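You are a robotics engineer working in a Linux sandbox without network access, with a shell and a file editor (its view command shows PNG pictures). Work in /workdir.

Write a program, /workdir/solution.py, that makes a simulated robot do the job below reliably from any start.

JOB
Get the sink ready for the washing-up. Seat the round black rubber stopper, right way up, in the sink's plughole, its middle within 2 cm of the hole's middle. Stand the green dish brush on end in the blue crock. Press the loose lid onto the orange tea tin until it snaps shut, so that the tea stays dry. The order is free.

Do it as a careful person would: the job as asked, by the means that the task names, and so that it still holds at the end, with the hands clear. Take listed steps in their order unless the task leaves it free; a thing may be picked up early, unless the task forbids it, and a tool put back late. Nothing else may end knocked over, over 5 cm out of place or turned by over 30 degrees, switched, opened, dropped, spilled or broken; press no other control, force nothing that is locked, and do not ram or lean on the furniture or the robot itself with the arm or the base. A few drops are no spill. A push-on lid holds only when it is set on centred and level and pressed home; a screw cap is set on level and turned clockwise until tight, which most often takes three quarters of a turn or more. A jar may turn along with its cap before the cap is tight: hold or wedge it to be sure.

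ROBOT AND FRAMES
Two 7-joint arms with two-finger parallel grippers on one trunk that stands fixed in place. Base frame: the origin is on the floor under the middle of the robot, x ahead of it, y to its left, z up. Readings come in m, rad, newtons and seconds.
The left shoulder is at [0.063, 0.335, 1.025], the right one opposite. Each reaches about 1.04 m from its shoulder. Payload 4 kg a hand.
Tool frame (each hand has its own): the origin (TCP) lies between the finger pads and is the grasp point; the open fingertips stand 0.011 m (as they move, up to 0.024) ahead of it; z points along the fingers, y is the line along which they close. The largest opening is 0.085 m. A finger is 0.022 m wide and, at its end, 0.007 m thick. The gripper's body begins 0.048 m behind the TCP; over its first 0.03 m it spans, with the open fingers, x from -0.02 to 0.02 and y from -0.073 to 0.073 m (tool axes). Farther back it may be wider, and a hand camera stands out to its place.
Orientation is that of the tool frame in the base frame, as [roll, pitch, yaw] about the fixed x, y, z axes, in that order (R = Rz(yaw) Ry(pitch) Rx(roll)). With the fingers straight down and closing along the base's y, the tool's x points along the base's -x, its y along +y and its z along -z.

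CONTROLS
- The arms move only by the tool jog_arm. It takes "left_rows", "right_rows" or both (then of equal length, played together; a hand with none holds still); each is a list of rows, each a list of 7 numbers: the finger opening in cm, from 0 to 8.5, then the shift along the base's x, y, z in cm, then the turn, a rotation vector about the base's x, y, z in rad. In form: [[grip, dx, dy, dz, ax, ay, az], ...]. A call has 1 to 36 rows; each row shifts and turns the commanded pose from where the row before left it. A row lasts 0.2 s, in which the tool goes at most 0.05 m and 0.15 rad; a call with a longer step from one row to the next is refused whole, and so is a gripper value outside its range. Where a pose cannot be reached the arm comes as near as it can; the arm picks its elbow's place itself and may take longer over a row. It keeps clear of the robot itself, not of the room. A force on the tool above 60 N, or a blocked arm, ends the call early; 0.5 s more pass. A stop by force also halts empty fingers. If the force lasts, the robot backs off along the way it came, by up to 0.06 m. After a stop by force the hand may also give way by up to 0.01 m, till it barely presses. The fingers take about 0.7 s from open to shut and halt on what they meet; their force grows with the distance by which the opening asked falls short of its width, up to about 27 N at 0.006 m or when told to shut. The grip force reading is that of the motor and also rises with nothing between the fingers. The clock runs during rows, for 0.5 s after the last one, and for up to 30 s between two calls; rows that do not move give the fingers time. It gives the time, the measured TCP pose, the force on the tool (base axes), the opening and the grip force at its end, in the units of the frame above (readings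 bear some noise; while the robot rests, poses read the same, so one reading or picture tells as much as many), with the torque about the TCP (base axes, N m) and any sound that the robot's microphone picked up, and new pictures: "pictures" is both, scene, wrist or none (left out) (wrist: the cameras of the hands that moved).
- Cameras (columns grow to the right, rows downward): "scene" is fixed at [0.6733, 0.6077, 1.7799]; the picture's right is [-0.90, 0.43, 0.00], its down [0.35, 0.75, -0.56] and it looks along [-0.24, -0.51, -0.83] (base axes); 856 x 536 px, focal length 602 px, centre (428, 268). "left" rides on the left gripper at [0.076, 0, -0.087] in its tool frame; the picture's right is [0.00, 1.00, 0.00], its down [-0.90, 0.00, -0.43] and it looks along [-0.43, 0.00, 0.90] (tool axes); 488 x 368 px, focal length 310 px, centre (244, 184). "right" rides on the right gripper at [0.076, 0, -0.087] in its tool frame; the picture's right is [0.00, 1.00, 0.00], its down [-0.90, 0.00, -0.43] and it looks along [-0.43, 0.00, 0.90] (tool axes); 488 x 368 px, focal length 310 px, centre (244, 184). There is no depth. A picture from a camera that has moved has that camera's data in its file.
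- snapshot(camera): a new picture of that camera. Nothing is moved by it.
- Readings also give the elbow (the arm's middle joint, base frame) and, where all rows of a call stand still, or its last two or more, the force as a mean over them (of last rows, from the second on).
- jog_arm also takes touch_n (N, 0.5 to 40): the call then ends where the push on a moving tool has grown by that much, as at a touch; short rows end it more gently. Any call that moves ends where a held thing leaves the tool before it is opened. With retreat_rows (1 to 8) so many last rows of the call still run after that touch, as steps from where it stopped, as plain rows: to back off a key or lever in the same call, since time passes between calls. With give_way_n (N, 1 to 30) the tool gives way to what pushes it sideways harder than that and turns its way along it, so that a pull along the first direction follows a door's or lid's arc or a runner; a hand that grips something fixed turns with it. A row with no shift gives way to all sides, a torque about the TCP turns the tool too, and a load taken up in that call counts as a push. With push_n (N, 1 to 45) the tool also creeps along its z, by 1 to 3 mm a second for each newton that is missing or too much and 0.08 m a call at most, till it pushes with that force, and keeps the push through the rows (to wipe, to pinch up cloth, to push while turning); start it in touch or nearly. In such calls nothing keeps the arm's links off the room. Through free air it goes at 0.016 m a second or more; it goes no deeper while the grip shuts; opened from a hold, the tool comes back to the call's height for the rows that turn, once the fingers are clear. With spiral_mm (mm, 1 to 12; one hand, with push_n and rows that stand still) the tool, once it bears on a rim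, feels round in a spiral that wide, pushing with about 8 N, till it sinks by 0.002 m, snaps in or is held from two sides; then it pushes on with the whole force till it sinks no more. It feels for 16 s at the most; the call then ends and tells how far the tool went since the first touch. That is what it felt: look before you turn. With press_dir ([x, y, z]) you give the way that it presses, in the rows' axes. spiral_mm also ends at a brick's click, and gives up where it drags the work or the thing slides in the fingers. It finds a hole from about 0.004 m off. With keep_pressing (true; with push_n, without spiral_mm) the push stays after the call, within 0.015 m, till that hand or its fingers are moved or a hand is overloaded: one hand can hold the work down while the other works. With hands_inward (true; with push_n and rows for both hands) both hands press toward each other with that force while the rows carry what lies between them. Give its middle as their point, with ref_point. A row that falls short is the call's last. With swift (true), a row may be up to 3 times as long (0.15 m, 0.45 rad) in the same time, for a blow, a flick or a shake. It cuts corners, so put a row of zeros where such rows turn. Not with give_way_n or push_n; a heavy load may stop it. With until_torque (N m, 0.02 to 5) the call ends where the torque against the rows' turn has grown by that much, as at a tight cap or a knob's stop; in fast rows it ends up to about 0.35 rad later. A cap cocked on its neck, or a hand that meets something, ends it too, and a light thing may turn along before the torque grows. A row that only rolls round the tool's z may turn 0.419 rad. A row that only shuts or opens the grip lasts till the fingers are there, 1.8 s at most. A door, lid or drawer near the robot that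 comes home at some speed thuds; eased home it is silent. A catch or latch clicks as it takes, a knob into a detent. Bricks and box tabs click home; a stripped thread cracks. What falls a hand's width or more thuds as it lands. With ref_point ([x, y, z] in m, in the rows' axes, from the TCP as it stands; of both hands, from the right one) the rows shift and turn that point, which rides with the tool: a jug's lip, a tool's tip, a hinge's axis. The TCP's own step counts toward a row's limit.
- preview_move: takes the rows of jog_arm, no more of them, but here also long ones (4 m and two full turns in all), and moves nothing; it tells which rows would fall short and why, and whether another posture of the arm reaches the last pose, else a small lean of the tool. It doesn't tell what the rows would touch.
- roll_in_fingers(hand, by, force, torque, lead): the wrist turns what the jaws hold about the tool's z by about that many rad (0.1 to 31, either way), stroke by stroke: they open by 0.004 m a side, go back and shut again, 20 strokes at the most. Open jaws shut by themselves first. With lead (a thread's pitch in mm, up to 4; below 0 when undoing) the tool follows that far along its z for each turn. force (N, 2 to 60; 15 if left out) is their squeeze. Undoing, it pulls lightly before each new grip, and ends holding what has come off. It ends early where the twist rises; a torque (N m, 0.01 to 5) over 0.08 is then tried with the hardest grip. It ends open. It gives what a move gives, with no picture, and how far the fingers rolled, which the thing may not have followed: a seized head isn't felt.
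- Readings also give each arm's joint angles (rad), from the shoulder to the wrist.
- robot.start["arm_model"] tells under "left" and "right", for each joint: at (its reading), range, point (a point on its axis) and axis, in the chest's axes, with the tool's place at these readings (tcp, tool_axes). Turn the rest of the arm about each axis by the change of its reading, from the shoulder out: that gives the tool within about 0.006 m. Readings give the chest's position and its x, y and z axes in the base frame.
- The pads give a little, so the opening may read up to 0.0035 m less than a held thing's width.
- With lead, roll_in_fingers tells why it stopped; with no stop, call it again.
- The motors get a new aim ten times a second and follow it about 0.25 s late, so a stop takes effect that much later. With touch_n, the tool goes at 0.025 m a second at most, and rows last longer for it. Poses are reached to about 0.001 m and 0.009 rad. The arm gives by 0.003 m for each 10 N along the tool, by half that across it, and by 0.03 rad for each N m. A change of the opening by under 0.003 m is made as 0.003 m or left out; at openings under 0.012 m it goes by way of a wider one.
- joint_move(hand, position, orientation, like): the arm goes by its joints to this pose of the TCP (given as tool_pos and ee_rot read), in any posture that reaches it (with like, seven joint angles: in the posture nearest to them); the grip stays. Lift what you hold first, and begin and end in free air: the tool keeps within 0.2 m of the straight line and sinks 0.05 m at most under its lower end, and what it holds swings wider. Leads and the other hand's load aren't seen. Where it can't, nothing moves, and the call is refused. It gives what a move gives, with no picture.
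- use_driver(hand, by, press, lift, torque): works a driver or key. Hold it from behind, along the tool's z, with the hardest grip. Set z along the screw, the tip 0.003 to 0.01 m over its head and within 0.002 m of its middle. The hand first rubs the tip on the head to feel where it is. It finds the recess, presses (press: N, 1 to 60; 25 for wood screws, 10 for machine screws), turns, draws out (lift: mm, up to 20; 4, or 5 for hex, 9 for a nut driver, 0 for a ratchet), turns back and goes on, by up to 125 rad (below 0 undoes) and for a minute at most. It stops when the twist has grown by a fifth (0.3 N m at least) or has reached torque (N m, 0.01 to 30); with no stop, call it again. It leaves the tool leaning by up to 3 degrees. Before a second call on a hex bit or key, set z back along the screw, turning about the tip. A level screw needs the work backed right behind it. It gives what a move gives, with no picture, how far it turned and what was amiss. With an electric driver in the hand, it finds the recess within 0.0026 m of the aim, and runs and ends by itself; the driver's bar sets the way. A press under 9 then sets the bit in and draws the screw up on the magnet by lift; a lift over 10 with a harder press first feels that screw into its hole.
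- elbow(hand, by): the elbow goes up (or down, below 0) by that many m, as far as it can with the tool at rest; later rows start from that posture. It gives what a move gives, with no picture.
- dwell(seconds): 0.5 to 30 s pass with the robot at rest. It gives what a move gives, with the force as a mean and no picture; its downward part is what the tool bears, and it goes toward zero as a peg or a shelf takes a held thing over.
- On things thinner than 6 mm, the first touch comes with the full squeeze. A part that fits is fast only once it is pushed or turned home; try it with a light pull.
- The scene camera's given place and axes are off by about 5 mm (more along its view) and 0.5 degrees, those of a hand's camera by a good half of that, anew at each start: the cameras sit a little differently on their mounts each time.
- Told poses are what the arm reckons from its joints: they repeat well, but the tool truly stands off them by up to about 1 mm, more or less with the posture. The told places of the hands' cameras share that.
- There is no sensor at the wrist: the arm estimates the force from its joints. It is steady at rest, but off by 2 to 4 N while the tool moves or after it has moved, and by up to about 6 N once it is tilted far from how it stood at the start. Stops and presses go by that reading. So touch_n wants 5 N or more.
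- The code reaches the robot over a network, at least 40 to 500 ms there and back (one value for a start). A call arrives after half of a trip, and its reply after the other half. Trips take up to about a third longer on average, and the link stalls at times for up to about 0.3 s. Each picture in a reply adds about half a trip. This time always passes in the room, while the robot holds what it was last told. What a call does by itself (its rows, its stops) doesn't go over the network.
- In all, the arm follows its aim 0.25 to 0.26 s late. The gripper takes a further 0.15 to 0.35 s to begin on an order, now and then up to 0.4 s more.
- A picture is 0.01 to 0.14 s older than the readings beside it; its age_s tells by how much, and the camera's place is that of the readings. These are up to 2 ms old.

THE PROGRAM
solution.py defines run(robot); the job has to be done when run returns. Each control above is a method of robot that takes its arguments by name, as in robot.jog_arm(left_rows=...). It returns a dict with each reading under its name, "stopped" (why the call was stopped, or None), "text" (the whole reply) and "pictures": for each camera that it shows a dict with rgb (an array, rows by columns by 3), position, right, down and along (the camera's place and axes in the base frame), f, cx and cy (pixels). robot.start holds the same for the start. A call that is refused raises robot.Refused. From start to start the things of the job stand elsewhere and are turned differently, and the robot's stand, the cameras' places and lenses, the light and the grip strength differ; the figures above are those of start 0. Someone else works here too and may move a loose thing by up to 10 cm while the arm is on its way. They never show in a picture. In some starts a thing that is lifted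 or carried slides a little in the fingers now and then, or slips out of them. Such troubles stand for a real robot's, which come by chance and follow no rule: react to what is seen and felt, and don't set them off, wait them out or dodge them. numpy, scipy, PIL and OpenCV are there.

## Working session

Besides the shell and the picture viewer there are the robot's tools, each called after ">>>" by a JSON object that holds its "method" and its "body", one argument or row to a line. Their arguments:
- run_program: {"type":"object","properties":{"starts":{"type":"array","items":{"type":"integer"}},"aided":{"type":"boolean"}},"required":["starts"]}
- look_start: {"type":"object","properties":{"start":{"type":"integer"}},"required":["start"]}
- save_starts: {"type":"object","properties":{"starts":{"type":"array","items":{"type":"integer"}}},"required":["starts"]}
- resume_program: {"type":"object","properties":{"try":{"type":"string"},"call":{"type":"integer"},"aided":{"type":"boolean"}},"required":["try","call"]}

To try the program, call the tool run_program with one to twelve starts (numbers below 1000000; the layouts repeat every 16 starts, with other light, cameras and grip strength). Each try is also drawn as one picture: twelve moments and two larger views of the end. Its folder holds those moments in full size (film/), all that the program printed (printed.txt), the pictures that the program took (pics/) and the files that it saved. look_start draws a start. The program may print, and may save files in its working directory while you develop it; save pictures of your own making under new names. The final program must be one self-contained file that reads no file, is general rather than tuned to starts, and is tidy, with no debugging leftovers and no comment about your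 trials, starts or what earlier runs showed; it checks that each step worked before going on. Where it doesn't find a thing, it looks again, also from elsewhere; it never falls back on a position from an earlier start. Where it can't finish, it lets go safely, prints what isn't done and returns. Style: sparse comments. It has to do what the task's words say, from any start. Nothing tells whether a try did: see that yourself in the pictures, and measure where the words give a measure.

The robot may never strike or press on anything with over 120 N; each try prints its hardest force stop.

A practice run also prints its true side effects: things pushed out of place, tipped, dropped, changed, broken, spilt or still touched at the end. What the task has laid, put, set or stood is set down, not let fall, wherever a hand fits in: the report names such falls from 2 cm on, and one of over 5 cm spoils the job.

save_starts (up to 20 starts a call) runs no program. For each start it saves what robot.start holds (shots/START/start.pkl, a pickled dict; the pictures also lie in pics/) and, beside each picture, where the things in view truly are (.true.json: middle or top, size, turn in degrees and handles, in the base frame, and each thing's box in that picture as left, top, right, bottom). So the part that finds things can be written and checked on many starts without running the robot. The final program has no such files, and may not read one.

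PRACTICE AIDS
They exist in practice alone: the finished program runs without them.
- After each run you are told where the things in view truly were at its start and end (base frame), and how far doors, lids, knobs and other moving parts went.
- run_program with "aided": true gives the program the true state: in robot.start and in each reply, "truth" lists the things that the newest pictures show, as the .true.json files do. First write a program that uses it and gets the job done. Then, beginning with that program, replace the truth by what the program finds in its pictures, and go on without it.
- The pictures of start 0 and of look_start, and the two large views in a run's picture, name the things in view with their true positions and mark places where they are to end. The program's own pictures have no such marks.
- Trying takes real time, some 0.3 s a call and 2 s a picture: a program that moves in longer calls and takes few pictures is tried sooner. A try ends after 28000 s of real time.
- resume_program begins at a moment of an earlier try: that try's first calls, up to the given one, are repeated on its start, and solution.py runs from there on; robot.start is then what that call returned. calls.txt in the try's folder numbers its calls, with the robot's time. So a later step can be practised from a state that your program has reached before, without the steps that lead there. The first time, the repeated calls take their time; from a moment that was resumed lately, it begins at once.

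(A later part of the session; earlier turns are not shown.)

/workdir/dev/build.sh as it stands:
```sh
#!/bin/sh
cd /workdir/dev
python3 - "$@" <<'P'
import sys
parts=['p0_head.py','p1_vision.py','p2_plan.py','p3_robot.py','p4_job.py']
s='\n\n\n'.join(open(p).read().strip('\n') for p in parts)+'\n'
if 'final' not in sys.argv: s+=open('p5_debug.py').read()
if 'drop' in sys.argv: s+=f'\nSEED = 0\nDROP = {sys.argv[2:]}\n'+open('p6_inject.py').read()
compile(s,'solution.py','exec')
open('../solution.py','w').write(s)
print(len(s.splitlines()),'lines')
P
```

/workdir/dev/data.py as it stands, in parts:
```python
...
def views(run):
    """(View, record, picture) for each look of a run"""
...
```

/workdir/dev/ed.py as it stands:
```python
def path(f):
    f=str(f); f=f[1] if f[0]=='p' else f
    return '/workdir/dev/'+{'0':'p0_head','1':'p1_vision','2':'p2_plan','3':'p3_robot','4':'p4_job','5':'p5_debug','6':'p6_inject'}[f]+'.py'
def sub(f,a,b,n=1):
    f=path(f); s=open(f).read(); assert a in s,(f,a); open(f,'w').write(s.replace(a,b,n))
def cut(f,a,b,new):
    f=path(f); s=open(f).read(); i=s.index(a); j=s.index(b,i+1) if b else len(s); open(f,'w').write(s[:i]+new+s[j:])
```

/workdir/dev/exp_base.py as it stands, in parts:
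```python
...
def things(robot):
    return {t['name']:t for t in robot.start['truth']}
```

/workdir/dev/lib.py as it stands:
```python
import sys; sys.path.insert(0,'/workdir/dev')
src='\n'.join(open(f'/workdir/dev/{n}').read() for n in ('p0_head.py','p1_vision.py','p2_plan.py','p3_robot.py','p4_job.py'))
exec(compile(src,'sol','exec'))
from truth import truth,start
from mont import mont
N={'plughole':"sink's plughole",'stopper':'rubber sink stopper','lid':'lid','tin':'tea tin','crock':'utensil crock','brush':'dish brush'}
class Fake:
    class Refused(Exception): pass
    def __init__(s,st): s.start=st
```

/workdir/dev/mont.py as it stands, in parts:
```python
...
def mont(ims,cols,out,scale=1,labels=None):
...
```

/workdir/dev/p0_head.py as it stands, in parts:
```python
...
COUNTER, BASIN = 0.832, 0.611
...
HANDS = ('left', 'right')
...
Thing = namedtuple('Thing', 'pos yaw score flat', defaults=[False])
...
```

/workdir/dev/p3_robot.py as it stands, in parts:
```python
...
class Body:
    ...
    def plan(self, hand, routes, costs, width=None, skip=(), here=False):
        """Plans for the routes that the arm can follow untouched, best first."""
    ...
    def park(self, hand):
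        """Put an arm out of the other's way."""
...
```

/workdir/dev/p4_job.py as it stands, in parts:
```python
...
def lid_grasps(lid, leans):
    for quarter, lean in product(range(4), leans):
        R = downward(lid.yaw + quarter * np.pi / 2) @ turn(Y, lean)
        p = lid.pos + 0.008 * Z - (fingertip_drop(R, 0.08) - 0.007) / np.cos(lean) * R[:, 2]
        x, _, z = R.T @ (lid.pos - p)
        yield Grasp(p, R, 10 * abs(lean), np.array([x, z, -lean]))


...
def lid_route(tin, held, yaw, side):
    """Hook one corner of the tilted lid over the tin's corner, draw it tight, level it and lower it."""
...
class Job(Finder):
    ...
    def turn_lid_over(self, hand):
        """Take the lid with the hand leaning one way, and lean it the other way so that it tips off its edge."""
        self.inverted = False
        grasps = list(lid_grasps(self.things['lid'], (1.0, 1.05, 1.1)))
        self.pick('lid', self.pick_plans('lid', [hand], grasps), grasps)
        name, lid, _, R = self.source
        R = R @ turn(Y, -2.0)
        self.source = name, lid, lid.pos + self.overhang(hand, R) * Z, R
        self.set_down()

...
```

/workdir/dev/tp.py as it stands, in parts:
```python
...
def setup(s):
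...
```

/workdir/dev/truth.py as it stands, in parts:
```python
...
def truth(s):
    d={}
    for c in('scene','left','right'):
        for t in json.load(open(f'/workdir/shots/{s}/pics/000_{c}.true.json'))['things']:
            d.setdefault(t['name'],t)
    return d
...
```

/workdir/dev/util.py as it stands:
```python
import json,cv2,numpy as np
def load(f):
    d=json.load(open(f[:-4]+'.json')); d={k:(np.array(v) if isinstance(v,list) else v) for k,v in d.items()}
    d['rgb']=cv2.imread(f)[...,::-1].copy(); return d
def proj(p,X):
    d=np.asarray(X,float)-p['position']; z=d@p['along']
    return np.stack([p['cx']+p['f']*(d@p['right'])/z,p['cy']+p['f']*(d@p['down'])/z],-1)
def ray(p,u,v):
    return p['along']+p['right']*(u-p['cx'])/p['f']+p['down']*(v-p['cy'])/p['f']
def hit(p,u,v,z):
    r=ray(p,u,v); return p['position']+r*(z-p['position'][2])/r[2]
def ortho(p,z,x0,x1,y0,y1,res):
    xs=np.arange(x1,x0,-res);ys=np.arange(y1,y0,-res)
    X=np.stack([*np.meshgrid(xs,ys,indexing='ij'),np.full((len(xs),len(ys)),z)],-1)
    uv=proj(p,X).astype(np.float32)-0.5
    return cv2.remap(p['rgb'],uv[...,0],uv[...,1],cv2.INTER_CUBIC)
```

```bash
cd /workdir/dev && python3 - <<'E'
from ed import *
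sub(4,"lid_grasps(self.things['lid'], (1.0, 1.05, 1.1))","lid_grasps(self.things['lid'], [1.05])")
E
./build.sh drop stopper lid brush; cat sm.sh sb.sh
```

```text
1450 lines
#!/bin/sh
# summary of troubles in a run batch
for d in /workdir/runs/$1*; do echo "== ${d##*/} snap:$(grep -c ' snap ' $d/log.txt)"; grep -E "REFUSED|SLID|(seat_stopper|close_tin|stand_brush|set_down|survey) (TROUBLE|\(False)" $d/log.txt | cut -c1-${2:-130} | head -${3:-8}; done
#!/bin/sh
for d in /workdir/runs/$1*; do echo "${d##*_} snap:$(grep -c ' snap ' $d/log.txt) $(grep 'picked brush' $d/log.txt | cut -d' ' -f4-6 | tr -d '[] ' | tr '\n' ' ') held $(grep 'held_brush' $d/log.txt | tail -1 | cut -d' ' -f3-5 | tr -d '[]( ') tilt $(grep 'T dish brush' $d/log.txt | tail -2 | awk '{print $NF}' | tr '\n' ' ')"; grep -E "REFUSED|SLID" $d/log.txt | cut -c1-110 | head -5; done
```

>>> {"method": "run_program", "body": {
  "starts": [74,76,77],
  "aided": true
}}

```text
start 74: the program ran to its end; ended at 648 s after 279 calls; force stops 0; side effects: none; picture: runs/017_start74/film.png
truly, at the start (base frame, m): rubber sink stopper middle [0.646, -0.278, 0.627], turned -8.0 degrees; sink's plughole top [0.639, -0.387, 0.612], turned -90.0 degrees; dish brush middle [0.765, 0.113, 0.851], turned -102.0 degrees; utensil crock middle [0.365, -0.07, 0.912], turned 142.0 degrees; tea tin middle [0.367, 0.218, 0.888], turned -62.0 degrees; lid middle [0.48, 0.32, 0.841], turned -90.0 degrees
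truly, at the end (base frame, m): rubber sink stopper middle [0.637, -0.387, 0.628], turned -97.0 degrees; sink's plughole top [0.639, -0.387, 0.612], turned -90.0 degrees; dish brush middle [0.334, -0.055, 0.942], turned -24.0 degrees; utensil crock middle [0.365, -0.07, 0.912], turned 142.0 degrees; tea tin middle [0.363, 0.22, 0.888], turned -62.0 degrees; lid middle [0.363, 0.22, 0.939], turned 118.0 degrees
Trying again: the stopper is not where it was
Trying again: it slipped out of the fingers
Trying again: it slipped out of the fingers
Trying again: the lid lay askew or upside down
Trying again: it slipped out of the fingers

start 76: the program ran to its end; ended at 671 s after 291 calls; force stops 0; side effects: none; picture: runs/017_start76/film.png
truly, at the start (base frame, m): rubber sink stopper middle [0.42, -0.22, 0.627], turned -90.0 degrees; sink's plughole top [0.639, -0.337, 0.612], turned -90.0 degrees; dish brush middle [0.598, 0.19, 0.851], turned 178.0 degrees; utensil crock middle [0.382, 0.196, 0.912], turned -123.0 degrees; tea tin middle [0.359, 0.41, 0.888], turned -128.0 degrees; lid middle [0.48, 0.37, 0.841], turned -90.0 degrees
truly, at the end (base frame, m): rubber sink stopper middle [0.637, -0.338, 0.628], turned -13.0 degrees; sink's plughole top [0.639, -0.337, 0.612], turned -90.0 degrees; dish brush middle [0.374, 0.232, 0.943], turned -81.0 degrees; utensil crock middle [0.382, 0.196, 0.912], turned -123.0 degrees; tea tin middle [0.315, 0.331, 0.888], turned -95.0 degrees; lid middle [0.315, 0.331, 0.939], turned -94.0 degrees
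Trying again: the stopper is not where it was
Trying again: it slipped out of the fingers
Trying again: it slipped out of the fingers
Trying again: the lid lay askew or upside down
Trying again: the tin is not where it was

start 77: the program ran to its end; ended at 834 s after 360 calls; force stops 0; side effects: tea tin was pushed out of place; picture: runs/017_start77/film.png
truly, at the start (base frame, m): rubber sink stopper middle [0.47, -0.27, 0.627], turned -90.0 degrees; sink's plughole top [0.689, -0.387, 0.612], turned -90.0 degrees; dish brush middle [0.782, 0.002, 0.851], turned -100.0 degrees; utensil crock middle [0.425, 0.142, 0.912], turned -66.0 degrees; tea tin middle [0.65, 0.392, 0.888], turned 98.0 degrees; lid middle [0.53, 0.32, 0.841], turned -90.0 degrees
truly, at the end (base frame, m): rubber sink stopper middle [0.686, -0.394, 0.627], turned -179.0 degrees; sink's plughole top [0.689, -0.387, 0.612], turned -90.0 degrees; dish brush middle [0.392, 0.131, 0.942], turned 12.0 degrees; utensil crock middle [0.425, 0.142, 0.912], turned -66.0 degrees; tea tin middle [0.725, 0.403, 0.888], turned 89.0 degrees; lid middle [0.447, 0.456, 0.841], turned 172.0 degrees
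truly, parts that move: tap spout turns from 0 (shut) to -50 (open) degrees: 0 at the start, 0 to 0 on the way, 0 at the end; tap lever turns from 0 (shut) to 36 (open) degrees: -0 at the start, -0 to -0 on the way, -0 at the end; tap heat collar turns from 0 (shut) to 40 (open) degrees: 0 at the start, 0 to 0 on the way, 0 at the end
Trying again: it slipped out of the fingers
Trying again: it slipped out of the fingers
Trying again: the lid does not sit on the tin
Trying again: the fingers missed the lid
Trying again: the lid lay askew or upside down
Trying again: the tin is not where it was
Trying again: the lid is not where it was
Trying again: the lid is not where it was
Trying again: no free way to the tin
Trying again: no free way to the tin
Trying again: no free way to the tin
Not done: snapping the lid onto the tea tin
```

```bash
cd /workdir && for s in 74 76 77; do echo == $s; grep -E "INJECT lid|T lid|T tea|TROUBLE|SLID|inverted|lower|set_grip|held_lid|match tin|snap" runs/017_start$s/log.txt | cut -c1-150 | awk '/T lid/{f=1} f' | head -$([ $s = 77 ] && echo 120 || echo 62); done
```

```text
== 74
[86]    T lid [0.481, 0.32, 0.866] -90.0 0
[86] lid_inverted False 0.0s
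[87]    T lid [0.481, 0.32, 0.896] -90.0 0
[88]    T lid [0.479, 0.321, 1.067] -90.0 0
[88] SLID lid [0.0, -1.0, 5.0] tilt 0 z 1.067 after 2.7
[89]    T lid [0.391, 0.175, 1.039] -63.0 0
[90] held_lid ([0.0, 14.2, 0.0], [0.3, 19.2, 0.0], [1.2, -0.2, 9.9]) 0.0s
[90]   match tin 0.832 0.91 [0.367, 0.217] ([0.2, -0.6], (-0.3))
[91]    T lid [0.486, 0.088, 0.843] 124.0 177
[92] INJECT lid 2 5 [0.392, 0.174, 1.049]
[93] SLID lid [-157.0, 59.0, 150.0] tilt 177 z 0.843 after 12.0
[93] close_tin TROUBLE it slipped out of the fingers
[109] set_grip ('left', 0, 0.0815, [0.4847, 0.0864, 0.8465]) 0.0s
[110]    T lid [0.486, 0.088, 0.866] 125.0 180
[110] lid_inverted True 0.0s
[110] close_tin TROUBLE the lid lay askew or upside down
[112]    T lid [0.487, 0.087, 0.896] 125.0 180
[113]    T lid [0.491, 0.09, 1.066] 125.0 179
[113] SLID lid [-0.0, 1.0, 6.0] tilt 179 z 1.066 after 4.3
[115]    T lid [0.548, 0.111, 1.064] 64.0 179
[116]    T lid [0.547, 0.111, 0.876] 64.0 179
[116] SLID lid [-1.0, -0.0, 5.0] tilt 179 z 0.876 after 19.0
[117]    T lid [0.547, 0.111, 0.841] 64.0 180
[119] lower 0.0106 0.0s
[134] set_grip ('left', 0, 0.0815, [0.5557, 0.1231, 0.8495]) 0.0s
[135]    T lid [0.549, 0.109, 0.866] 65.0 180
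[136]    T lid [0.549, 0.11, 0.896] 65.0 180
[137]    T lid [0.523, 0.149, 1.069] 65.0 180
[138]    T lid [0.545, 0.152, 1.066] 100.0 129
[139]    T lid [0.569, 0.164, 1.065] 120.0 85
[140]    T lid [0.594, 0.186, 1.065] 94.0 65
[141]    T lid [0.594, 0.185, 0.895] 94.0 65
[142]    T lid [0.596, 0.153, 0.873] 94.0 66
[142] lower 0.0029 0.0s
[143]    T lid [0.595, 0.173, 0.841] 94.0 0
[159] set_grip ('left', 0, 0.0815, [0.5954, 0.1735, 0.8471]) 0.0s
[160]    T lid [0.595, 0.173, 0.867] 94.0 0
[160] lid_inverted False 0.0s
[161]    T lid [0.595, 0.173, 0.896] 94.0 0
[162]    T lid [0.594, 0.173, 1.072] 94.0 0
[163]    T lid [0.479, 0.214, 1.076] 104.0 2
[164]    T lid [0.344, 0.261, 1.043] 118.0 0
[165] held_lid ([0.0, 14.2, 0.0], [0.9, 14.8, 0.0], [1.0, 0.6, 6.1]) 0.0s
[165]   match tin 0.832 0.93 [0.368, 0.218] ([0.7, 0.1], (-0.3))
[166]    T lid [0.375, 0.215, 0.976] 117.0 11
[167]    T lid [0.376, 0.216, 0.957] 117.0 11
[168]    T tea tin [0.364, 0.22, 0.888] -62.0 0
[168]    T lid [0.366, 0.219, 0.958] 117.0 11
[169]    T lid [0.362, 0.22, 0.949] 118.0 0
[170]    T lid [0.364, 0.219, 0.941] 118.0 0
[174] set_grip ('left', 0, 0.0, [0.3629, 0.2204, 1.0058]) 0.0s
[177]    stop jog_arm  snap [0.3632, 0.2193, 0.9717] [-5.6, 2.5, 21.4]
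[197] set_grip ('right', 0, 0.0187, [0.7539, 0.0735, 0.8588]) 0.0s
[199] SLID brush [36.0, 38.0, 42.0] tilt 4 z 0.852 after 2.3
[199] begin TROUBLE it slipped out of the fingers
[199] set_down TROUBLE it slipped out of the fingers
[199] stand_brush TROUBLE it slipped out of the fingers
[223] set_grip ('right', 0, 0.0203, [0.718, 0.1059, 0.8586]) 0.0s
[234] lower 0.0265 0.0s
[255] set_grip ('left', 0, 0.025, [0.6367, 0.1008, 0.8585]) 0.0s
[258] SLID brush [-3.0, 0.0, 3.0] tilt 5 z 1.066 after 3.9
[267] lower 0.004 0.0s
== 76
[83]    T lid [0.48, 0.37, 0.866] -90.0 0
[83] lid_inverted False 0.0s
[84]    T lid [0.48, 0.37, 0.896] -90.0 0
[85]    T lid [0.482, 0.371, 1.071] -90.0 0
[86]    T lid [0.321, 0.441, 1.044] -128.0 0
[87] held_lid ([0.0, 14.2, 0.0], [-0.4, 15.4, 0.0], [0.8, -0.2, 4.6]) 0.0s
[87]   match tin 0.832 0.94 [0.358, 0.41] ([-0.5, 0.4], (0.1))
[88]    T lid [0.369, 0.41, 0.978] -128.0 11
[89]    T lid [0.379, 0.413, 0.957] -124.0 40
[90] INJECT lid 0 7 [0.369, 0.411, 0.983]
[91]    T tea tin [0.318, 0.334, 0.888] -94.0 0
[91]    T lid [0.389, 0.476, 0.841] 43.0 180
[91] SLID lid [-7.0, -81.0, 111.0] tilt 180 z 0.841 after 16.8
[91] close_tin TROUBLE it slipped out of the fingers
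[112] set_grip ('left', 0, 0.0816, [0.3886, 0.4761, 0.8487]) 0.0s
[113]    T lid [0.389, 0.475, 0.866] 44.0 180
[113] lid_inverted True 0.0s
[113] close_tin TROUBLE the lid lay askew or upside down
[115]    T lid [0.389, 0.475, 0.897] 44.0 180
[116]    T lid [0.401, 0.486, 1.07] 44.0 180
[118]    T lid [0.47, 0.498, 1.062] 103.0 173
[119]    T lid [0.537, 0.514, 1.07] 163.0 180
[120]    T lid [0.538, 0.515, 0.886] 163.0 179
[121]    T lid [0.548, 0.511, 0.841] 163.0 180
[121] lower inf 0.0s
[139] set_grip ('left', 0, 0.0816, [0.5315, 0.5166, 0.8494]) 0.0s
[140]    T lid [0.548, 0.512, 0.865] 164.0 180
[141]    T lid [0.548, 0.512, 0.896] 164.0 180
[142]    T lid [0.509, 0.522, 1.069] 164.0 180
[143]    T lid [0.591, 0.572, 1.067] 166.0 146
[144]    T lid [0.648, 0.59, 1.091] 176.0 116
[145]    T lid [0.667, 0.573, 1.119] -172.0 91
[146]    T lid [0.641, 0.524, 1.138] -154.0 71
[147]    T lid [0.543, 0.441, 1.067] -106.0 60
[148]    T lid [0.544, 0.441, 0.899] -106.0 60
[149]    T lid [0.553, 0.477, 0.872] -106.0 60
[149] lower inf 0.0s
[150]    T lid [0.548, 0.458, 0.841] -106.0 0
[163] set_grip ('left', 0, 0.0816, [0.5469, 0.4582, 0.8458]) 0.0s
[164]    T lid [0.548, 0.458, 0.866] -106.0 0
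[164] lid_inverted False 0.0s
[165]    T lid [0.549, 0.458, 0.896] -106.0 0
[166]    T lid [0.549, 0.459, 1.068] -106.0 0
[166] SLID lid [0.0, 0.0, 5.0] tilt 0 z 1.068 after 2.9
[167]    T lid [0.39, 0.449, 1.04] -128.0 0
[168] held_lid ([0.0, 14.2, 0.0], [-0.4, 20.6, 0.0], [-0.6, -1.8, 9.4]) 0.0s
[168]   match tin 0.832 0.37 [0.362, 0.39] ([44.5, 56.4], (-11.0))
[168] close_tin TROUBLE the tin is not where it was
[170]    T lid [0.39, 0.449, 1.07] -128.0 0
[172]    T lid [0.549, 0.411, 1.067] -136.0 0
[173]    T lid [0.549, 0.412, 0.882] -136.0 0
[174]    T lid [0.55, 0.411, 0.841] -136.0 0
[174] lower 0.0044 0.0s
[180]   match tin 0.832 0.89 [0.319, 0.336] ([1.5, 1.9], (0.3))
[182]   match tin 0.832 0.89 [0.319, 0.334] ([0.8, 0.2], (0.3))
[192] set_grip ('left', 0, 0.0816, [0.5495, 0.4123, 0.8468]) 0.0s
[193]    T lid [0.55, 0.412, 0.866] -135.0 0
[193] lid_inverted False 0.0s
[194]    T lid [0.55, 0.411, 0.896] -135.0 0
[195]    T lid [0.551, 0.413, 1.071] -135.0 0
[196]    T lid [0.416, 0.365, 1.081] -114.0 0
[197]    T lid [0.269, 0.337, 1.043] -94.0 0
== 77
[74]    T lid [0.529, 0.321, 0.866] -90.0 0
[74] lid_inverted False 0.0s
[75]    T lid [0.53, 0.321, 0.896] -90.0 0
[76]    T lid [0.532, 0.321, 1.071] -90.0 0
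[77]    T lid [0.656, 0.343, 1.044] -82.0 0
[78] held_lid ([0.0, 14.2, 0.0], [0.1, 15.6, 0.0], [-0.4, -1.1, 5.5]) 0.0s
[78]   match tin 0.832 0.91 [0.65, 0.393] ([-0.0, 0.8], (0.1))
[79]    T lid [0.644, 0.376, 0.95] -80.0 22
[80] INJECT lid 3 5 [0.657, 0.344, 1.05]
[81]    T tea tin [0.658, 0.389, 0.888] 97.0 0
[81]    T lid [0.65, 0.372, 0.956] -85.0 10
[81] SLID lid [-24.0, 1.0, 28.0] tilt 10 z 0.956 after 11.8
[81] close_tin TROUBLE it slipped out of the fingers
[82]    T lid [0.648, 0.368, 0.949] -83.0 24
[93] set_grip ('left', 0, 0.0, [0.6483, 0.3703, 1.0232]) 0.0s
[95] close_tin TROUBLE the lid does not sit on the tin
[111]    T tea tin [0.718, 0.402, 0.888] 86.0 0
[111]    T lid [0.656, 0.371, 0.939] -80.0 98
[111] set_grip ('left', 0, 0.0192, [0.651, 0.3642, 0.9598]) 0.0s
[112] close_tin TROUBLE the fingers missed the lid
[131]    T tea tin [0.725, 0.403, 0.888] 89.0 0
[131]    T lid [0.533, 0.368, 0.841] -160.0 180
[131] set_grip ('left', 0, 0.0815, [0.5336, 0.3682, 0.846]) 0.0s
[132]    T lid [0.533, 0.368, 0.866] -160.0 180
[132] lid_inverted True 0.0s
[132] close_tin TROUBLE the lid lay askew or upside down
[134]    T lid [0.533, 0.368, 0.896] -160.0 180
[135]    T lid [0.535, 0.369, 1.073] -160.0 180
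[137]    T lid [0.491, 0.361, 1.074] -100.0 179
[138]    T lid [0.446, 0.355, 1.072] -40.0 180
[139]    T lid [0.446, 0.355, 0.886] -40.0 180
[140]    T lid [0.445, 0.356, 0.841] -40.0 180
[140] lower inf 0.0s
[159] set_grip ('left', 0, 0.0815, [0.4314, 0.3665, 0.8495]) 0.0s
[160]    T lid [0.445, 0.354, 0.866] -40.0 180
[161]    T lid [0.445, 0.354, 0.895] -40.0 180
[162]    T lid [0.419, 0.38, 1.069] -40.0 180
[163]    T lid [0.454, 0.379, 1.065] -23.0 138
[164]    T lid [0.495, 0.381, 1.075] -14.0 102
[165]    T lid [0.473, 0.378, 1.06] -26.0 74
[166]    T lid [0.437, 0.378, 1.059] -69.0 66
[166] SLID lid [5.0, -2.0, 1.0] tilt 66 z 1.059 after 15.6
[167]    T lid [0.437, 0.379, 0.89] -70.0 66
[168]    T lid [0.446, 0.355, 0.873] -70.0 67
[168] lower 0.0093 0.0s
[169]    T lid [0.432, 0.387, 0.841] -69.0 0
[184] set_grip ('left', 0, 0.0815, [0.4329, 0.388, 0.8471]) 0.0s
[185]    T lid [0.433, 0.386, 0.866] -69.0 0
[185] lid_inverted False 0.0s
[186]    T lid [0.432, 0.387, 0.896] -69.0 0
[187]    T lid [0.436, 0.386, 1.071] -69.0 0
[188]    T lid [0.549, 0.414, 1.074] -77.0 1
[189]    T lid [0.643, 0.441, 1.043] -82.0 0
[190] held_lid ([0.0, 14.2, 0.0], [-0.2, 15.9, 0.0], [1.0, 0.2, 5.8]) 0.0s
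[190]   match tin 0.832 0.86 [0.726, 0.403] ([0.5, 0.2], (0.5))
[190] close_tin TROUBLE the tin is not where it was
[192]    T lid [0.643, 0.441, 1.073] -82.0 0
[194]    T lid [0.555, 0.426, 1.087] -77.0 0
[195]    T lid [0.446, 0.405, 1.071] -69.0 0
[196]    T lid [0.445, 0.405, 0.88] -69.0 0
[196] SLID lid [-0.0, 0.0, 5.0] tilt 0 z 0.88 after 24.7
[197]    T lid [0.446, 0.406, 0.841] -69.0 0
[197] lower 0.0054 0.0s
[203]   match tin 0.832 0.93 [0.725, 0.404] ([0.4, 1.2], (0.5))
[205]   match tin 0.832 0.92 [0.725, 0.404] ([0.1, 0.8], (0.2))
[207]   match tin 0.832 0.81 [0.723, 0.396] ([-2.5, -7.0], (-1.0))
[214] close_tin TROUBLE the lid is not where it was
[221] close_tin TROUBLE the lid is not where it was
[233] set_grip ('left', 0, 0.0815, [0.4469, 0.4054, 0.8466]) 0.0s
[234]    T lid [0.446, 0.406, 0.866] -69.0 0
[234] lid_inverted False 0.0s
[235]    T lid [0.446, 0.406, 0.896] -69.0 0
[236]    T lid [0.446, 0.407, 1.072] -69.0 0
[236] begin TROUBLE no free way to the tin
[236] close_tin TROUBLE no free way to the tin
[241]    T lid [0.445, 0.404, 0.881] 51.0 0
[241] SLID lid [-1.0, -1.0, 4.0] tilt 0 z 0.881 after 23.2
[242]    T lid [0.444, 0.405, 0.841] 51.0 0
[242] lower 0.005 0.0s
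[256] set_grip ('left', 0, 0.0815, [0.4453, 0.4053, 0.8457]) 0.0s
[257]    T lid [0.445, 0.406, 0.867] 51.0 0
[257] lid_inverted False 0.0s
[258]    T lid [0.446, 0.405, 0.896] 51.0 0
[259]    T lid [0.445, 0.406, 1.073] 51.0 0
[259] begin TROUBLE no free way to the tin
[259] close_tin TROUBLE no free way to the tin
[264]    T lid [0.444, 0.406, 0.883] 141.0 0
[265]    T lid [0.444, 0.406, 0.841] 142.0 0
[265] lower 0.0031 0.0s
[280] set_grip ('left', 0, 0.0815, [0.4449, 0.4064, 0.8464]) 0.0s
[281]    T lid [0.446, 0.406, 0.866] 142.0 0
[281] lid_inverted False 0.0s
[282]    T lid [0.445, 0.405, 0.896] 142.0 0
[283]    T lid [0.45, 0.406, 1.072] 142.0 0
[283] begin TROUBLE no free way to the tin
[283] close_tin TROUBLE no free way to the tin
[286]    T lid [0.447, 0.455, 1.072] 172.0 0
[287]    T lid [0.446, 0.455, 0.886] 172.0 0
[288]    T lid [0.446, 0.455, 0.842] 172.0 0
[288] lower inf 0.0s
[307] set_grip ('right', 0, 0.0208, [0.7781, -0.0047, 0.859]) 0.0s
[309] SLID brush [-3.0, 0.0, 11.0] tilt 29 z 0.895 after 2.0
[315] SLID brush [-1.0, -0.0, -11.0] tilt 1 z 0.851 after 21.7
[315] lower inf 0.0s
[337] set_grip ('left', 0, 0.0248, [0.7021, 0.1034, 0.8579]) 0.0s
[348] lower 0.0055 0.0s
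```

```bash
cd /workdir && grep -E "^\[(8[5-9]|9[0-2])\]" runs/017_start76/log.txt | cut -c1-220; echo; grep -E "^\[(8[7-9]|9[0-7])\]" runs/016_start76/log.txt | cut -c1-220; echo; grep -E "^\[(8[0-9]|9[0-9]|10[0-9]|11[0-2])\]" runs/017_start77/log.txt | cut -c1-200; echo; for f in runs/0*/log.txt; do grep -H "T tea tin" $f | tail -1; done | cut -c1-120 | tail -60
```

```text
[85]    T lid [0.482, 0.371, 1.071] -90.0 0
[86]    T lid [0.321, 0.441, 1.044] -128.0 0
[86] begin ('the tin', 'left', (0.36), [0.32, 0.441, 1.049], [0.0, 0.0, -1.0], '') 0.0s
[87] held_lid ([0.0, 14.2, 0.0], [-0.4, 15.4, 0.0], [0.8, -0.2, 4.6]) 0.0s
[87]   match tin 0.832 0.94 [0.358, 0.41] ([-0.5, 0.4], (0.1))
[88]    T lid [0.369, 0.41, 0.978] -128.0 11
[89]    T lid [0.379, 0.413, 0.957] -124.0 40
[90] INJECT lid 0 7 [0.369, 0.411, 0.983]
[91]    T tea tin [0.318, 0.334, 0.888] -94.0 0
[91]    T lid [0.389, 0.476, 0.841] 43.0 180
[91] SLID lid [-7.0, -81.0, 111.0] tilt 180 z 0.841 after 16.8
[91] close_tin TROUBLE it slipped out of the fingers

[87]    T lid [0.481, 0.371, 1.072] -90.0 0
[88]    T lid [0.321, 0.441, 1.037] -128.0 1
[88] SLID lid [-1.0, -1.0, 7.0] tilt 1 z 1.037 after 6.7
[88] begin ('the tin', 'left', (0.37), [0.32, 0.441, 1.049], [0.0, 0.0, -1.0], '') 0.0s
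[89] held_lid ([0.0, 14.2, 0.0], [-0.5, 22.2, 0.0], [0.6, -0.4, 12.2]) 0.0s
[89]   match tin 0.832 0.94 [0.359, 0.411] ([-0.3, 0.6], (0.2))
[90]    T lid [0.361, 0.401, 0.977] -128.0 11
[91]    T lid [0.363, 0.399, 0.952] -131.0 20
[92] INJECT lid 0 7 [0.361, 0.399, 0.989]
[93]    T tea tin [0.358, 0.407, 0.89] -131.0 3
[93]    T lid [0.354, 0.388, 0.951] -133.0 23
[93] SLID lid [1.0, 21.0, 19.0] tilt 23 z 0.951 after 15.4
[94]    T tea tin [0.36, 0.409, 0.888] -131.0 0
[94]    T lid [0.351, 0.381, 0.948] -128.0 20
[94]    stop jog_arm stopped in row 3 (left hand): the force on the tool changed by as much None [0.3657, 0.3998, 0.9861] [0.7, 0.1, 4.7]
[94] SLID lid [3.0, 8.0, 3.0] tilt 20 z 0.948 after 16.7
[95]    T lid [0.351, 0.382, 0.953] -128.0 5
[95]    stop jog_arm stopped in row 2 (left hand): the force on the tool changed by as much None [0.3658, 0.3989, 0.9871] [-0.6, 1.6, 2.4]
[95] close_tin TROUBLE it slipped out of the fingers
[96]    T lid [0.285, 0.299, 0.863] 68.0 158
[97]    T lid [0.291, 0.295, 0.845] 60.0 175

[80] INJECT lid 3 5 [0.657, 0.344, 1.05]
[81]    T tea tin [0.658, 0.389, 0.888] 97.0 0
[81]    T lid [0.65, 0.372, 0.956] -85.0 10
[81] SLID lid [-24.0, 1.0, 28.0] tilt 10 z 0.956 after 11.8
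[81] close_tin TROUBLE it slipped out of the fingers
[82]    T lid [0.648, 0.368, 0.949] -83.0 24
[86] begin ('a place to look from', 'left', (0.46), [0.602, 0.19, 1.207], [0.2, -0.2, -0.96], '') 0.0s
[87]   match lid 0.832 0.46 [0.666, 0.425] ([18.0, 56.8], (-5.5))
[87]   match lid 0.9319999999999999 0.65 [0.652, 0.373] ([4.2, 5.4], (-5.1))
[88] begin ('a place to look from', 'left', (0.37), [0.604, 0.373, 1.174], [0.28, 0.0, -0.96], '') 0.0s
[89]   match lid 0.832 0.67 [0.637, 0.367] ([-11.5, -1.4], (-4.1))
[89]   match lid 0.9319999999999999 0.86 [0.649, 0.37] ([0.8, 2.3], (-2.0))
[89] plan ('left', 8, 55, (0.26)) 0.0s
[90] begin ('the tin', 'left', (0.26), [0.63, 0.37, 1.077], [0.0, 0.0, -1.0], '') 0.0s
[92]   match lid 0.9319999999999999 0.65 [0.649, 0.368] ([0.8, 0.3], (3.0))
[93] set_grip ('left', 0, 0.0, [0.6483, 0.3703, 1.0232]) 0.0s
[95]    stop jog_arm stopped in row 4 (left hand): the force on the tool changed by as much None [0.6486, 0.3682, 0.9859] [0.5, -1.9, 2.1]
[95] close_tin TROUBLE the lid does not sit on the tin
[99] begin ('a place to look from', 'left', (0.23), [0.6, 0.368, 1.174], [0.28, 0.0, -0.96], '') 0.0s
[100]   match lid 0.832 0.68 [0.648, 0.368] ([-0.4, 1.4], (-5.4))
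[100]   match lid 0.9319999999999999 0.87 [0.649, 0.37] ([0.6, 3.2], (-1.0))
[100] plan ('left', 12, 66, (0.94)) 0.1s
[102] begin ('the lid', 'left', (0.94), [0.63, 0.37, 1.077], [0.0, 0.0, -1.0], '') 0.0s
[103]   match lid 0.945 0.89 [0.648, 0.369] ([-0.2, 1.9], (2.6))
[105]   match lid 0.945 0.69 [0.648, 0.365] ([0.4, -1.7], (-5.4))
[107]   match lid 0.945 0.64 [0.651, 0.364] ([2.6, -2.8], (3.0))
[111]    T tea tin [0.718, 0.402, 0.888] 86.0 0
[111]    T lid [0.656, 0.371, 0.939] -80.0 98
[111] set_grip ('left', 0, 0.0192, [0.651, 0.3642, 0.9598]) 0.0s
[112] close_tin TROUBLE the fingers missed the lid

runs/008_start1/log.txt:[63]    T tea tin [0.623, 0.429, 0.888] 103.0 0
runs/009_start34/log.txt:[143]    T tea tin [0.616, 0.356, 0.889] -75.0 0
runs/009_start35/log.txt:[36]    T tea tin [0.347, 0.291, 0.889] 92.0 0
runs/009_start36/log.txt:[66]    T tea tin [0.59, 0.224, 0.888] -148.0 0
runs/009_start37/log.txt:[69]    T tea tin [0.42, 0.141, 0.888] 84.0 0
runs/009_start38/log.txt:[64]    T tea tin [0.627, 0.312, 0.888] 161.0 0
runs/010_start32/log.txt:[53]    T tea tin [0.589, 0.204, 0.889] 90.0 0
runs/010_start34/log.txt:[73]    T tea tin [0.615, 0.347, 0.889] -74.0 0
runs/010_start35/log.txt:[61]    T tea tin [0.35, 0.291, 0.889] 92.0 0
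runs/010_start40/log.txt:[58]    T tea tin [0.348, 0.128, 0.889] 96.0 0
runs/010_start41/log.txt:[69]    T tea tin [0.323, 0.313, 0.888] 47.0 0
runs/011_start34/log.txt:[74]    T tea tin [0.615, 0.347, 0.888] -75.0 0
runs/011_start42/log.txt:[60]    T tea tin [0.364, 0.218, 0.889] -63.0 0
runs/011_start44/log.txt:[66]    T tea tin [0.356, 0.41, 0.888] -128.0 0
runs/011_start46/log.txt:[62]    T tea tin [0.315, 0.31, 0.889] 24.0 0
runs/011_start47/log.txt:[71]    T tea tin [0.469, 0.525, 0.889] -49.0 0
runs/012_start50/log.txt:[68]    T tea tin [0.614, 0.348, 0.889] -73.0 0
runs/012_start51/log.txt:[64]    T tea tin [0.351, 0.292, 0.889] 92.0 0
runs/012_start52/log.txt:[54]    T tea tin [0.591, 0.214, 0.888] -147.0 0
runs/012_start53/log.txt:[50]    T tea tin [0.422, 0.145, 0.888] 85.0 0
runs/012_start54/log.txt:[56]    T tea tin [0.622, 0.304, 0.888] 162.0 0
runs/012_start55/log.txt:[57]    T tea tin [0.645, 0.079, 0.888] 86.0 0
runs/012_start57/log.txt:[60]    T tea tin [0.323, 0.312, 0.888] 46.0 0
runs/013_start49/log.txt:[64]    T tea tin [0.622, 0.412, 0.888] 104.0 0
runs/013_start56/log.txt:[49]    T tea tin [0.348, 0.133, 0.889] 97.0 0
runs/013_start58/log.txt:[57]    T tea tin [0.364, 0.218, 0.889] -63.0 0
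runs/013_start60/log.txt:[56]    T tea tin [0.359, 0.413, 0.888] -128.0 0
runs/013_start63/log.txt:[60]    T tea tin [0.474, 0.529, 0.888] -49.0 0
runs/013_start64/log.txt:[81]    T tea tin [0.594, 0.198, 0.889] 87.0 0
runs/014_start62/log.txt:[71]    T tea tin [0.317, 0.304, 0.889] 24.0 0
runs/014_start65/log.txt:[77]    T tea tin [0.617, 0.411, 0.888] 104.0 0
runs/014_start66/log.txt:[65]    T tea tin [0.614, 0.347, 0.889] -74.0 0
runs/014_start68/log.txt:[98]    T tea tin [0.561, 0.242, 0.888] -155.0 0
runs/014_start69/log.txt:[68]    T tea tin [0.422, 0.151, 0.889] 85.0 0
runs/014_start71/log.txt:[90]    T tea tin [0.514, 0.097, 0.888] 180.0 0
runs/014_start73/log.txt:[55]    T tea tin [0.323, 0.313, 0.889] 46.0 0
runs/014_start75/log.txt:[61]    T tea tin [0.677, 0.419, 0.888] 170.0 0
runs/016_start68/log.txt:[107]    T tea tin [0.59, 0.215, 0.889] -148.0 0
runs/016_start76/log.txt:[312]    T tea tin [0.352, 0.407, 0.888] -133.0 0
runs/016_start77/log.txt:[296]    T tea tin [0.651, 0.392, 0.888] 100.0 0
runs/017_start74/log.txt:[168]    T tea tin [0.364, 0.22, 0.888] -62.0 0
runs/017_start76/log.txt:[201]    T tea tin [0.315, 0.331, 0.889] -94.0 0
runs/017_start77/log.txt:[131]    T tea tin [0.725, 0.403, 0.888] 89.0 0
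```

```bash
cd /workdir/dev && cat > tt.py <<'E'
from tp import *
for s in range(16):
    T=truth(s); print(s,*[(n,np.round(T[N[n]].get('centre',T[N[n]].get('top'))[:2],2).tolist()) for n in N if N[n] in T])
j=setup(13)
for h in HANDS: j.park(h)
lid=j.things.pop('lid'); del j.things['crock'], j.things['brush']
for lean in (0,.25):
  held=next(lid_grasps(lid,[lean])).held
  for y in (-.1,0.05,.2,.35,.5,.65):
    out=f'lean {lean} y {y}: '
    for x in (.3,.6,.64,.68,.7,.72,.74,.76,.8):
        n=0
        for yaw in (0,.4,.8,1.2):
            tin=j.things['tin']=Thing(np.array([x,y,COUNTER]),yaw,1)
            routes=[lid_route(tin,held,tin.yaw+q*np.pi/2,sd)[:4] for q in range(4) for sd in(-1,1)]
            n+=bool(j.plan('left',routes,np.zeros(8),skip=['tin']))
        out+=f' {x}:{n}'
    print(out,flush=True)
E
timeout 550 python3 tt.py
```

```text
0 ('plughole', [0.69, -0.34]) ('stopper', [0.47, -0.22]) ('lid', [0.53, 0.37]) ('tin', [0.59, 0.21]) ('crock', [0.38, 0.12]) ('brush', [0.7, 0.24])
1 ('plughole', [0.64, -0.34]) ('stopper', [0.42, -0.22]) ('lid', [0.48, 0.37]) ('tin', [0.62, 0.41]) ('crock', [0.62, 0.01]) ('brush', [0.7, 0.18])
2 ('plughole', [0.64, -0.29]) ('stopper', [0.42, -0.17]) ('lid', [0.48, 0.42]) ('tin', [0.62, 0.35]) ('crock', [0.36, 0.29]) ('brush', [0.86, 0.2])
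3 ('plughole', [0.64, -0.34]) ('stopper', [0.42, -0.22]) ('tin', [0.35, 0.3]) ('crock', [0.49, 0.22]) ('brush', [0.67, 0.14])
4 ('plughole', [0.64, -0.39]) ('stopper', [0.42, -0.27]) ('lid', [0.48, 0.32]) ('tin', [0.59, 0.22]) ('crock', [0.51, -0.0]) ('brush', [0.8, 0.13])
5 ('plughole', [0.64, -0.39]) ('stopper', [0.42, -0.27]) ('lid', [0.48, 0.32]) ('tin', [0.42, 0.15]) ('crock', [0.35, -0.0]) ('brush', [0.81, 0.12])
6 ('plughole', [0.64, -0.34]) ('stopper', [0.42, -0.22]) ('lid', [0.48, 0.37]) ('tin', [0.62, 0.31]) ('crock', [0.33, 0.2]) ('brush', [0.71, 0.13])
7 ('plughole', [0.64, -0.39]) ('stopper', [0.42, -0.27]) ('lid', [0.48, 0.32]) ('tin', [0.64, 0.08]) ('crock', [0.42, -0.03]) ('brush', [0.74, 0.23])
8 ('plughole', [0.64, -0.39]) ('stopper', [0.42, -0.27]) ('lid', [0.48, 0.32]) ('tin', [0.35, 0.13]) ('crock', [0.37, 0.0]) ('brush', [0.8, 0.22])
9 ('plughole', [0.64, -0.34]) ('stopper', [0.42, -0.22]) ('lid', [0.48, 0.37]) ('tin', [0.33, 0.31]) ('crock', [0.5, 0.14]) ('brush', [0.69, 0.32])
10 ('plughole', [0.64, -0.39]) ('stopper', [0.65, -0.28]) ('lid', [0.48, 0.32]) ('tin', [0.37, 0.22]) ('crock', [0.36, -0.07]) ('brush', [0.76, 0.11])
11 ('plughole', [0.69, -0.34]) ('stopper', [0.47, -0.22]) ('tin', [0.67, 0.42]) ('crock', [0.39, 0.15]) ('brush', [0.82, 0.26])
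12 ('plughole', [0.64, -0.34]) ('stopper', [0.42, -0.22]) ('lid', [0.48, 0.37]) ('tin', [0.36, 0.41]) ('crock', [0.38, 0.2]) ('brush', [0.6, 0.19])
13 ('plughole', [0.69, -0.39]) ('stopper', [0.47, -0.27]) ('lid', [0.53, 0.32]) ('tin', [0.65, 0.39]) ('crock', [0.42, 0.14]) ('brush', [0.78, 0.0])
14 ('plughole', [0.64, -0.34]) ('stopper', [0.42, -0.22]) ('lid', [0.48, 0.37]) ('tin', [0.32, 0.31]) ('crock', [0.36, 0.15]) ('brush', [0.77, -0.04])
15 ('plughole', [0.59, -0.29]) ('stopper', [0.37, -0.17]) ('lid', [0.43, 0.42]) ('tin', [0.47, 0.52]) ('crock', [0.4, 0.21]) ('brush', [0.56, 0.05])
lean 0 y -0.1:  0.3:4 0.6:0 0.64:0 0.68:0 0.7:0 0.72:0 0.74:0 0.76:0 0.8:0
lean 0 y 0.05:  0.3:4 0.6:4 0.64:3 0.68:0 0.7:0 0.72:0 0.74:0 0.76:0 0.8:0
lean 0 y 0.2:  0.3:4 0.6:4 0.64:4 0.68:4 0.7:2 0.72:0 0.74:0 0.76:0 0.8:0
lean 0 y 0.35:  0.3:4 0.6:4 0.64:4 0.68:4 0.7:4 0.72:2 0.74:0 0.76:0 0.8:0
lean 0 y 0.5:  0.3:4 0.6:4 0.64:4 0.68:4 0.7:2 0.72:0 0.74:0 0.76:0 0.8:0
lean 0 y 0.65:  0.3:4 0.6:4 0.64:2 0.68:0 0.7:0 0.72:0 0.74:0 0.76:0 0.8:0
lean 0.25 y -0.1:  0.3:4 0.6:4 0.64:1 0.68:0 0.7:0 0.72:0 0.74:0 0.76:0 0.8:0
lean 0.25 y 0.05:  0.3:4 0.6:4 0.64:4 0.68:4 0.7:4 0.72:3 0.74:0 0.76:0 0.8:0
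lean 0.25 y 0.2:  0.3:4 0.6:4 0.64:4 0.68:4 0.7:4 0.72:4 0.74:4 0.76:3 0.8:0
lean 0.25 y 0.35:  0.3:4 0.6:4 0.64:4 0.68:4 0.7:4 0.72:4 0.74:4 0.76:4 0.8:0
lean 0.25 y 0.5:  0.3:4 0.6:4 0.64:4 0.68:4 0.7:4 0.72:4 0.74:4 0.76:2 0.8:0
lean 0.25 y 0.65:  0.3:4 0.6:4 0.64:4 0.68:4 0.7:3 0.72:0 0.74:0 0.76:0 0.8:0
```

```bash
cd /workdir && grep -E "^\[(20[7-9]|21[0-9]|22[0-9]|23[0-3])\]" runs/017_start77/log.txt | cut -c1-200; grep -E "^\[(22[3-9]|23[0-6])\]" runs/017_start74/log.txt | cut -c1-200; cd dev;  cat > t43.py <<'E'
from data import *
V=views(sys.argv[1]); a,b=map(int,sys.argv[2:4])
ims=[];lab=[]
for v in V:
    if a<=v.rec['call']<=b:
        ims.append(v.rgb[...,::-1].copy()); lab.append(str(v.rec['call']))
mont(ims[:6],3,'/workdir/view/m.png',1,lab)
E
timeout 100 python3 t43.py /workdir/runs/017_start77 209 222
```

```text
[207]   match tin 0.832 0.81 [0.723, 0.396] ([-2.5, -7.0], (-1.0))
[210] begin ('a place to look from', 'left', (0.29), [0.446, 0.455, 1.074], [0.0, -0.28, -0.96], '') 0.0s
[211]   match lid 0.832 0.93 [0.446, 0.406] ([0.4, 0.5], (-0.0))
[211]   match lid 0.9319999999999999 0.42 [0.458, 0.422] ([12.0, 16.0], (4.0))
[211] plan ('left', 12, 64, (0.24)) 0.1s
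[213] begin ('the lid', 'left', (0.24), [0.446, 0.406, 1.077], [0.0, 0.0, -1.0], '') 0.0s
[214]   match lid 0.832 0.38 [0.448, 0.41] ([2.4, 4.5], (-1.0))
[214] close_tin TROUBLE the lid is not where it was
[217] begin ('a place to look from', 'left', (0.27), [0.446, 0.358, 1.074], [-0.0, 0.28, -0.96], '') 0.0s
[218]   match lid 0.832 0.92 [0.45, 0.405] ([3.6, -0.7], (0.5))
[218]   match lid 0.9319999999999999 0.41 [0.466, 0.402] ([20.0, -4.0], (-6.0))
[218] plan ('left', 12, 66, (1.09)) 0.1s
[220] begin ('the lid', 'left', (1.09), [0.45, 0.405, 1.077], [0.0, 0.0, -1.0], '') 0.0s
[221]   match lid 0.832 0.42 [0.451, 0.408] ([5.3, 2.5], (0.4))
[221] close_tin TROUBLE the lid is not where it was
[224] begin ('a place to look from', 'left', (0.27), [0.415, 0.44, 1.074], [0.2, -0.2, -0.96], '') 0.0s
[225]   match lid 0.832 0.91 [0.446, 0.407] ([0.4, 1.1], (0.0))
[225]   match lid 0.9319999999999999 0.42 [0.46, 0.422] ([14.0, 16.0], (4.0))
[225] plan ('left', 12, 71, (0.45)) 0.1s
[226] begin ('the lid', 'left', (0.45), [0.446, 0.407, 1.077], [0.0, 0.0, -1.0], '') 0.0s
[227]   match lid 0.832 0.89 [0.451, 0.405] ([4.7, -0.5], (0.4))
[229]   match lid 0.832 0.87 [0.446, 0.406] ([0.5, -0.2], (-0.1))
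[233] set_grip ('left', 0, 0.0815, [0.4469, 0.4054, 0.8466]) 0.0s
[223]    T dish brush [0.724, 0.111, 0.852] -140.0 2
[223] set_grip ('right', 0, 0.0203, [0.718, 0.1059, 0.8586]) 0.0s
[225] INJECT brush 0 3 [0.718, 0.106, 0.859]
[226] picked brush [[90.9, 0.0, 80.2], [761.3, 0.0, 648.4], [0.0, 0.0, 0.0]]
[226] plan ('right', 840, 696, (2.35)) 0.9s
[227]    T dish brush [0.724, 0.112, 0.88] -138.0 2
[228]    T dish brush [0.706, 0.096, 1.044] -138.0 2
[229]    T dish brush [0.66, 0.057, 1.024] -111.0 4
[230]    T dish brush [0.61, 0.039, 1.043] -79.0 3
[230] begin ('a free spot', 'right', (2.35), [0.612, 0.028, 1.077], [-0.1, 0.51, -0.85], '') 0.0s
[231]    T dish brush [0.651, 0.04, 0.863] -79.0 3
[232]    T dish brush [0.649, 0.047, 0.851] -79.0 1
[232]    stop jog_arm stopped in row 2 (right hand): the force on the tool changed by as muc None [0.6507, 0.0358, 0.8856] [1.0, -1.1, -0.4]
[233]    stop jog_arm stopped in row 1 (right hand): the force on the tool changed by as muc None [0.6507, 0.0353, 0.8856] [1.5, -1.2, -0.2]
[234]    stop jog_arm stopped in row 1 (right hand): the force on the tool changed by as muc None [0.6506, 0.0355, 0.8856] [1.4, -1.2, -1.3]
[234] lower 0.0265 0.0s
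```

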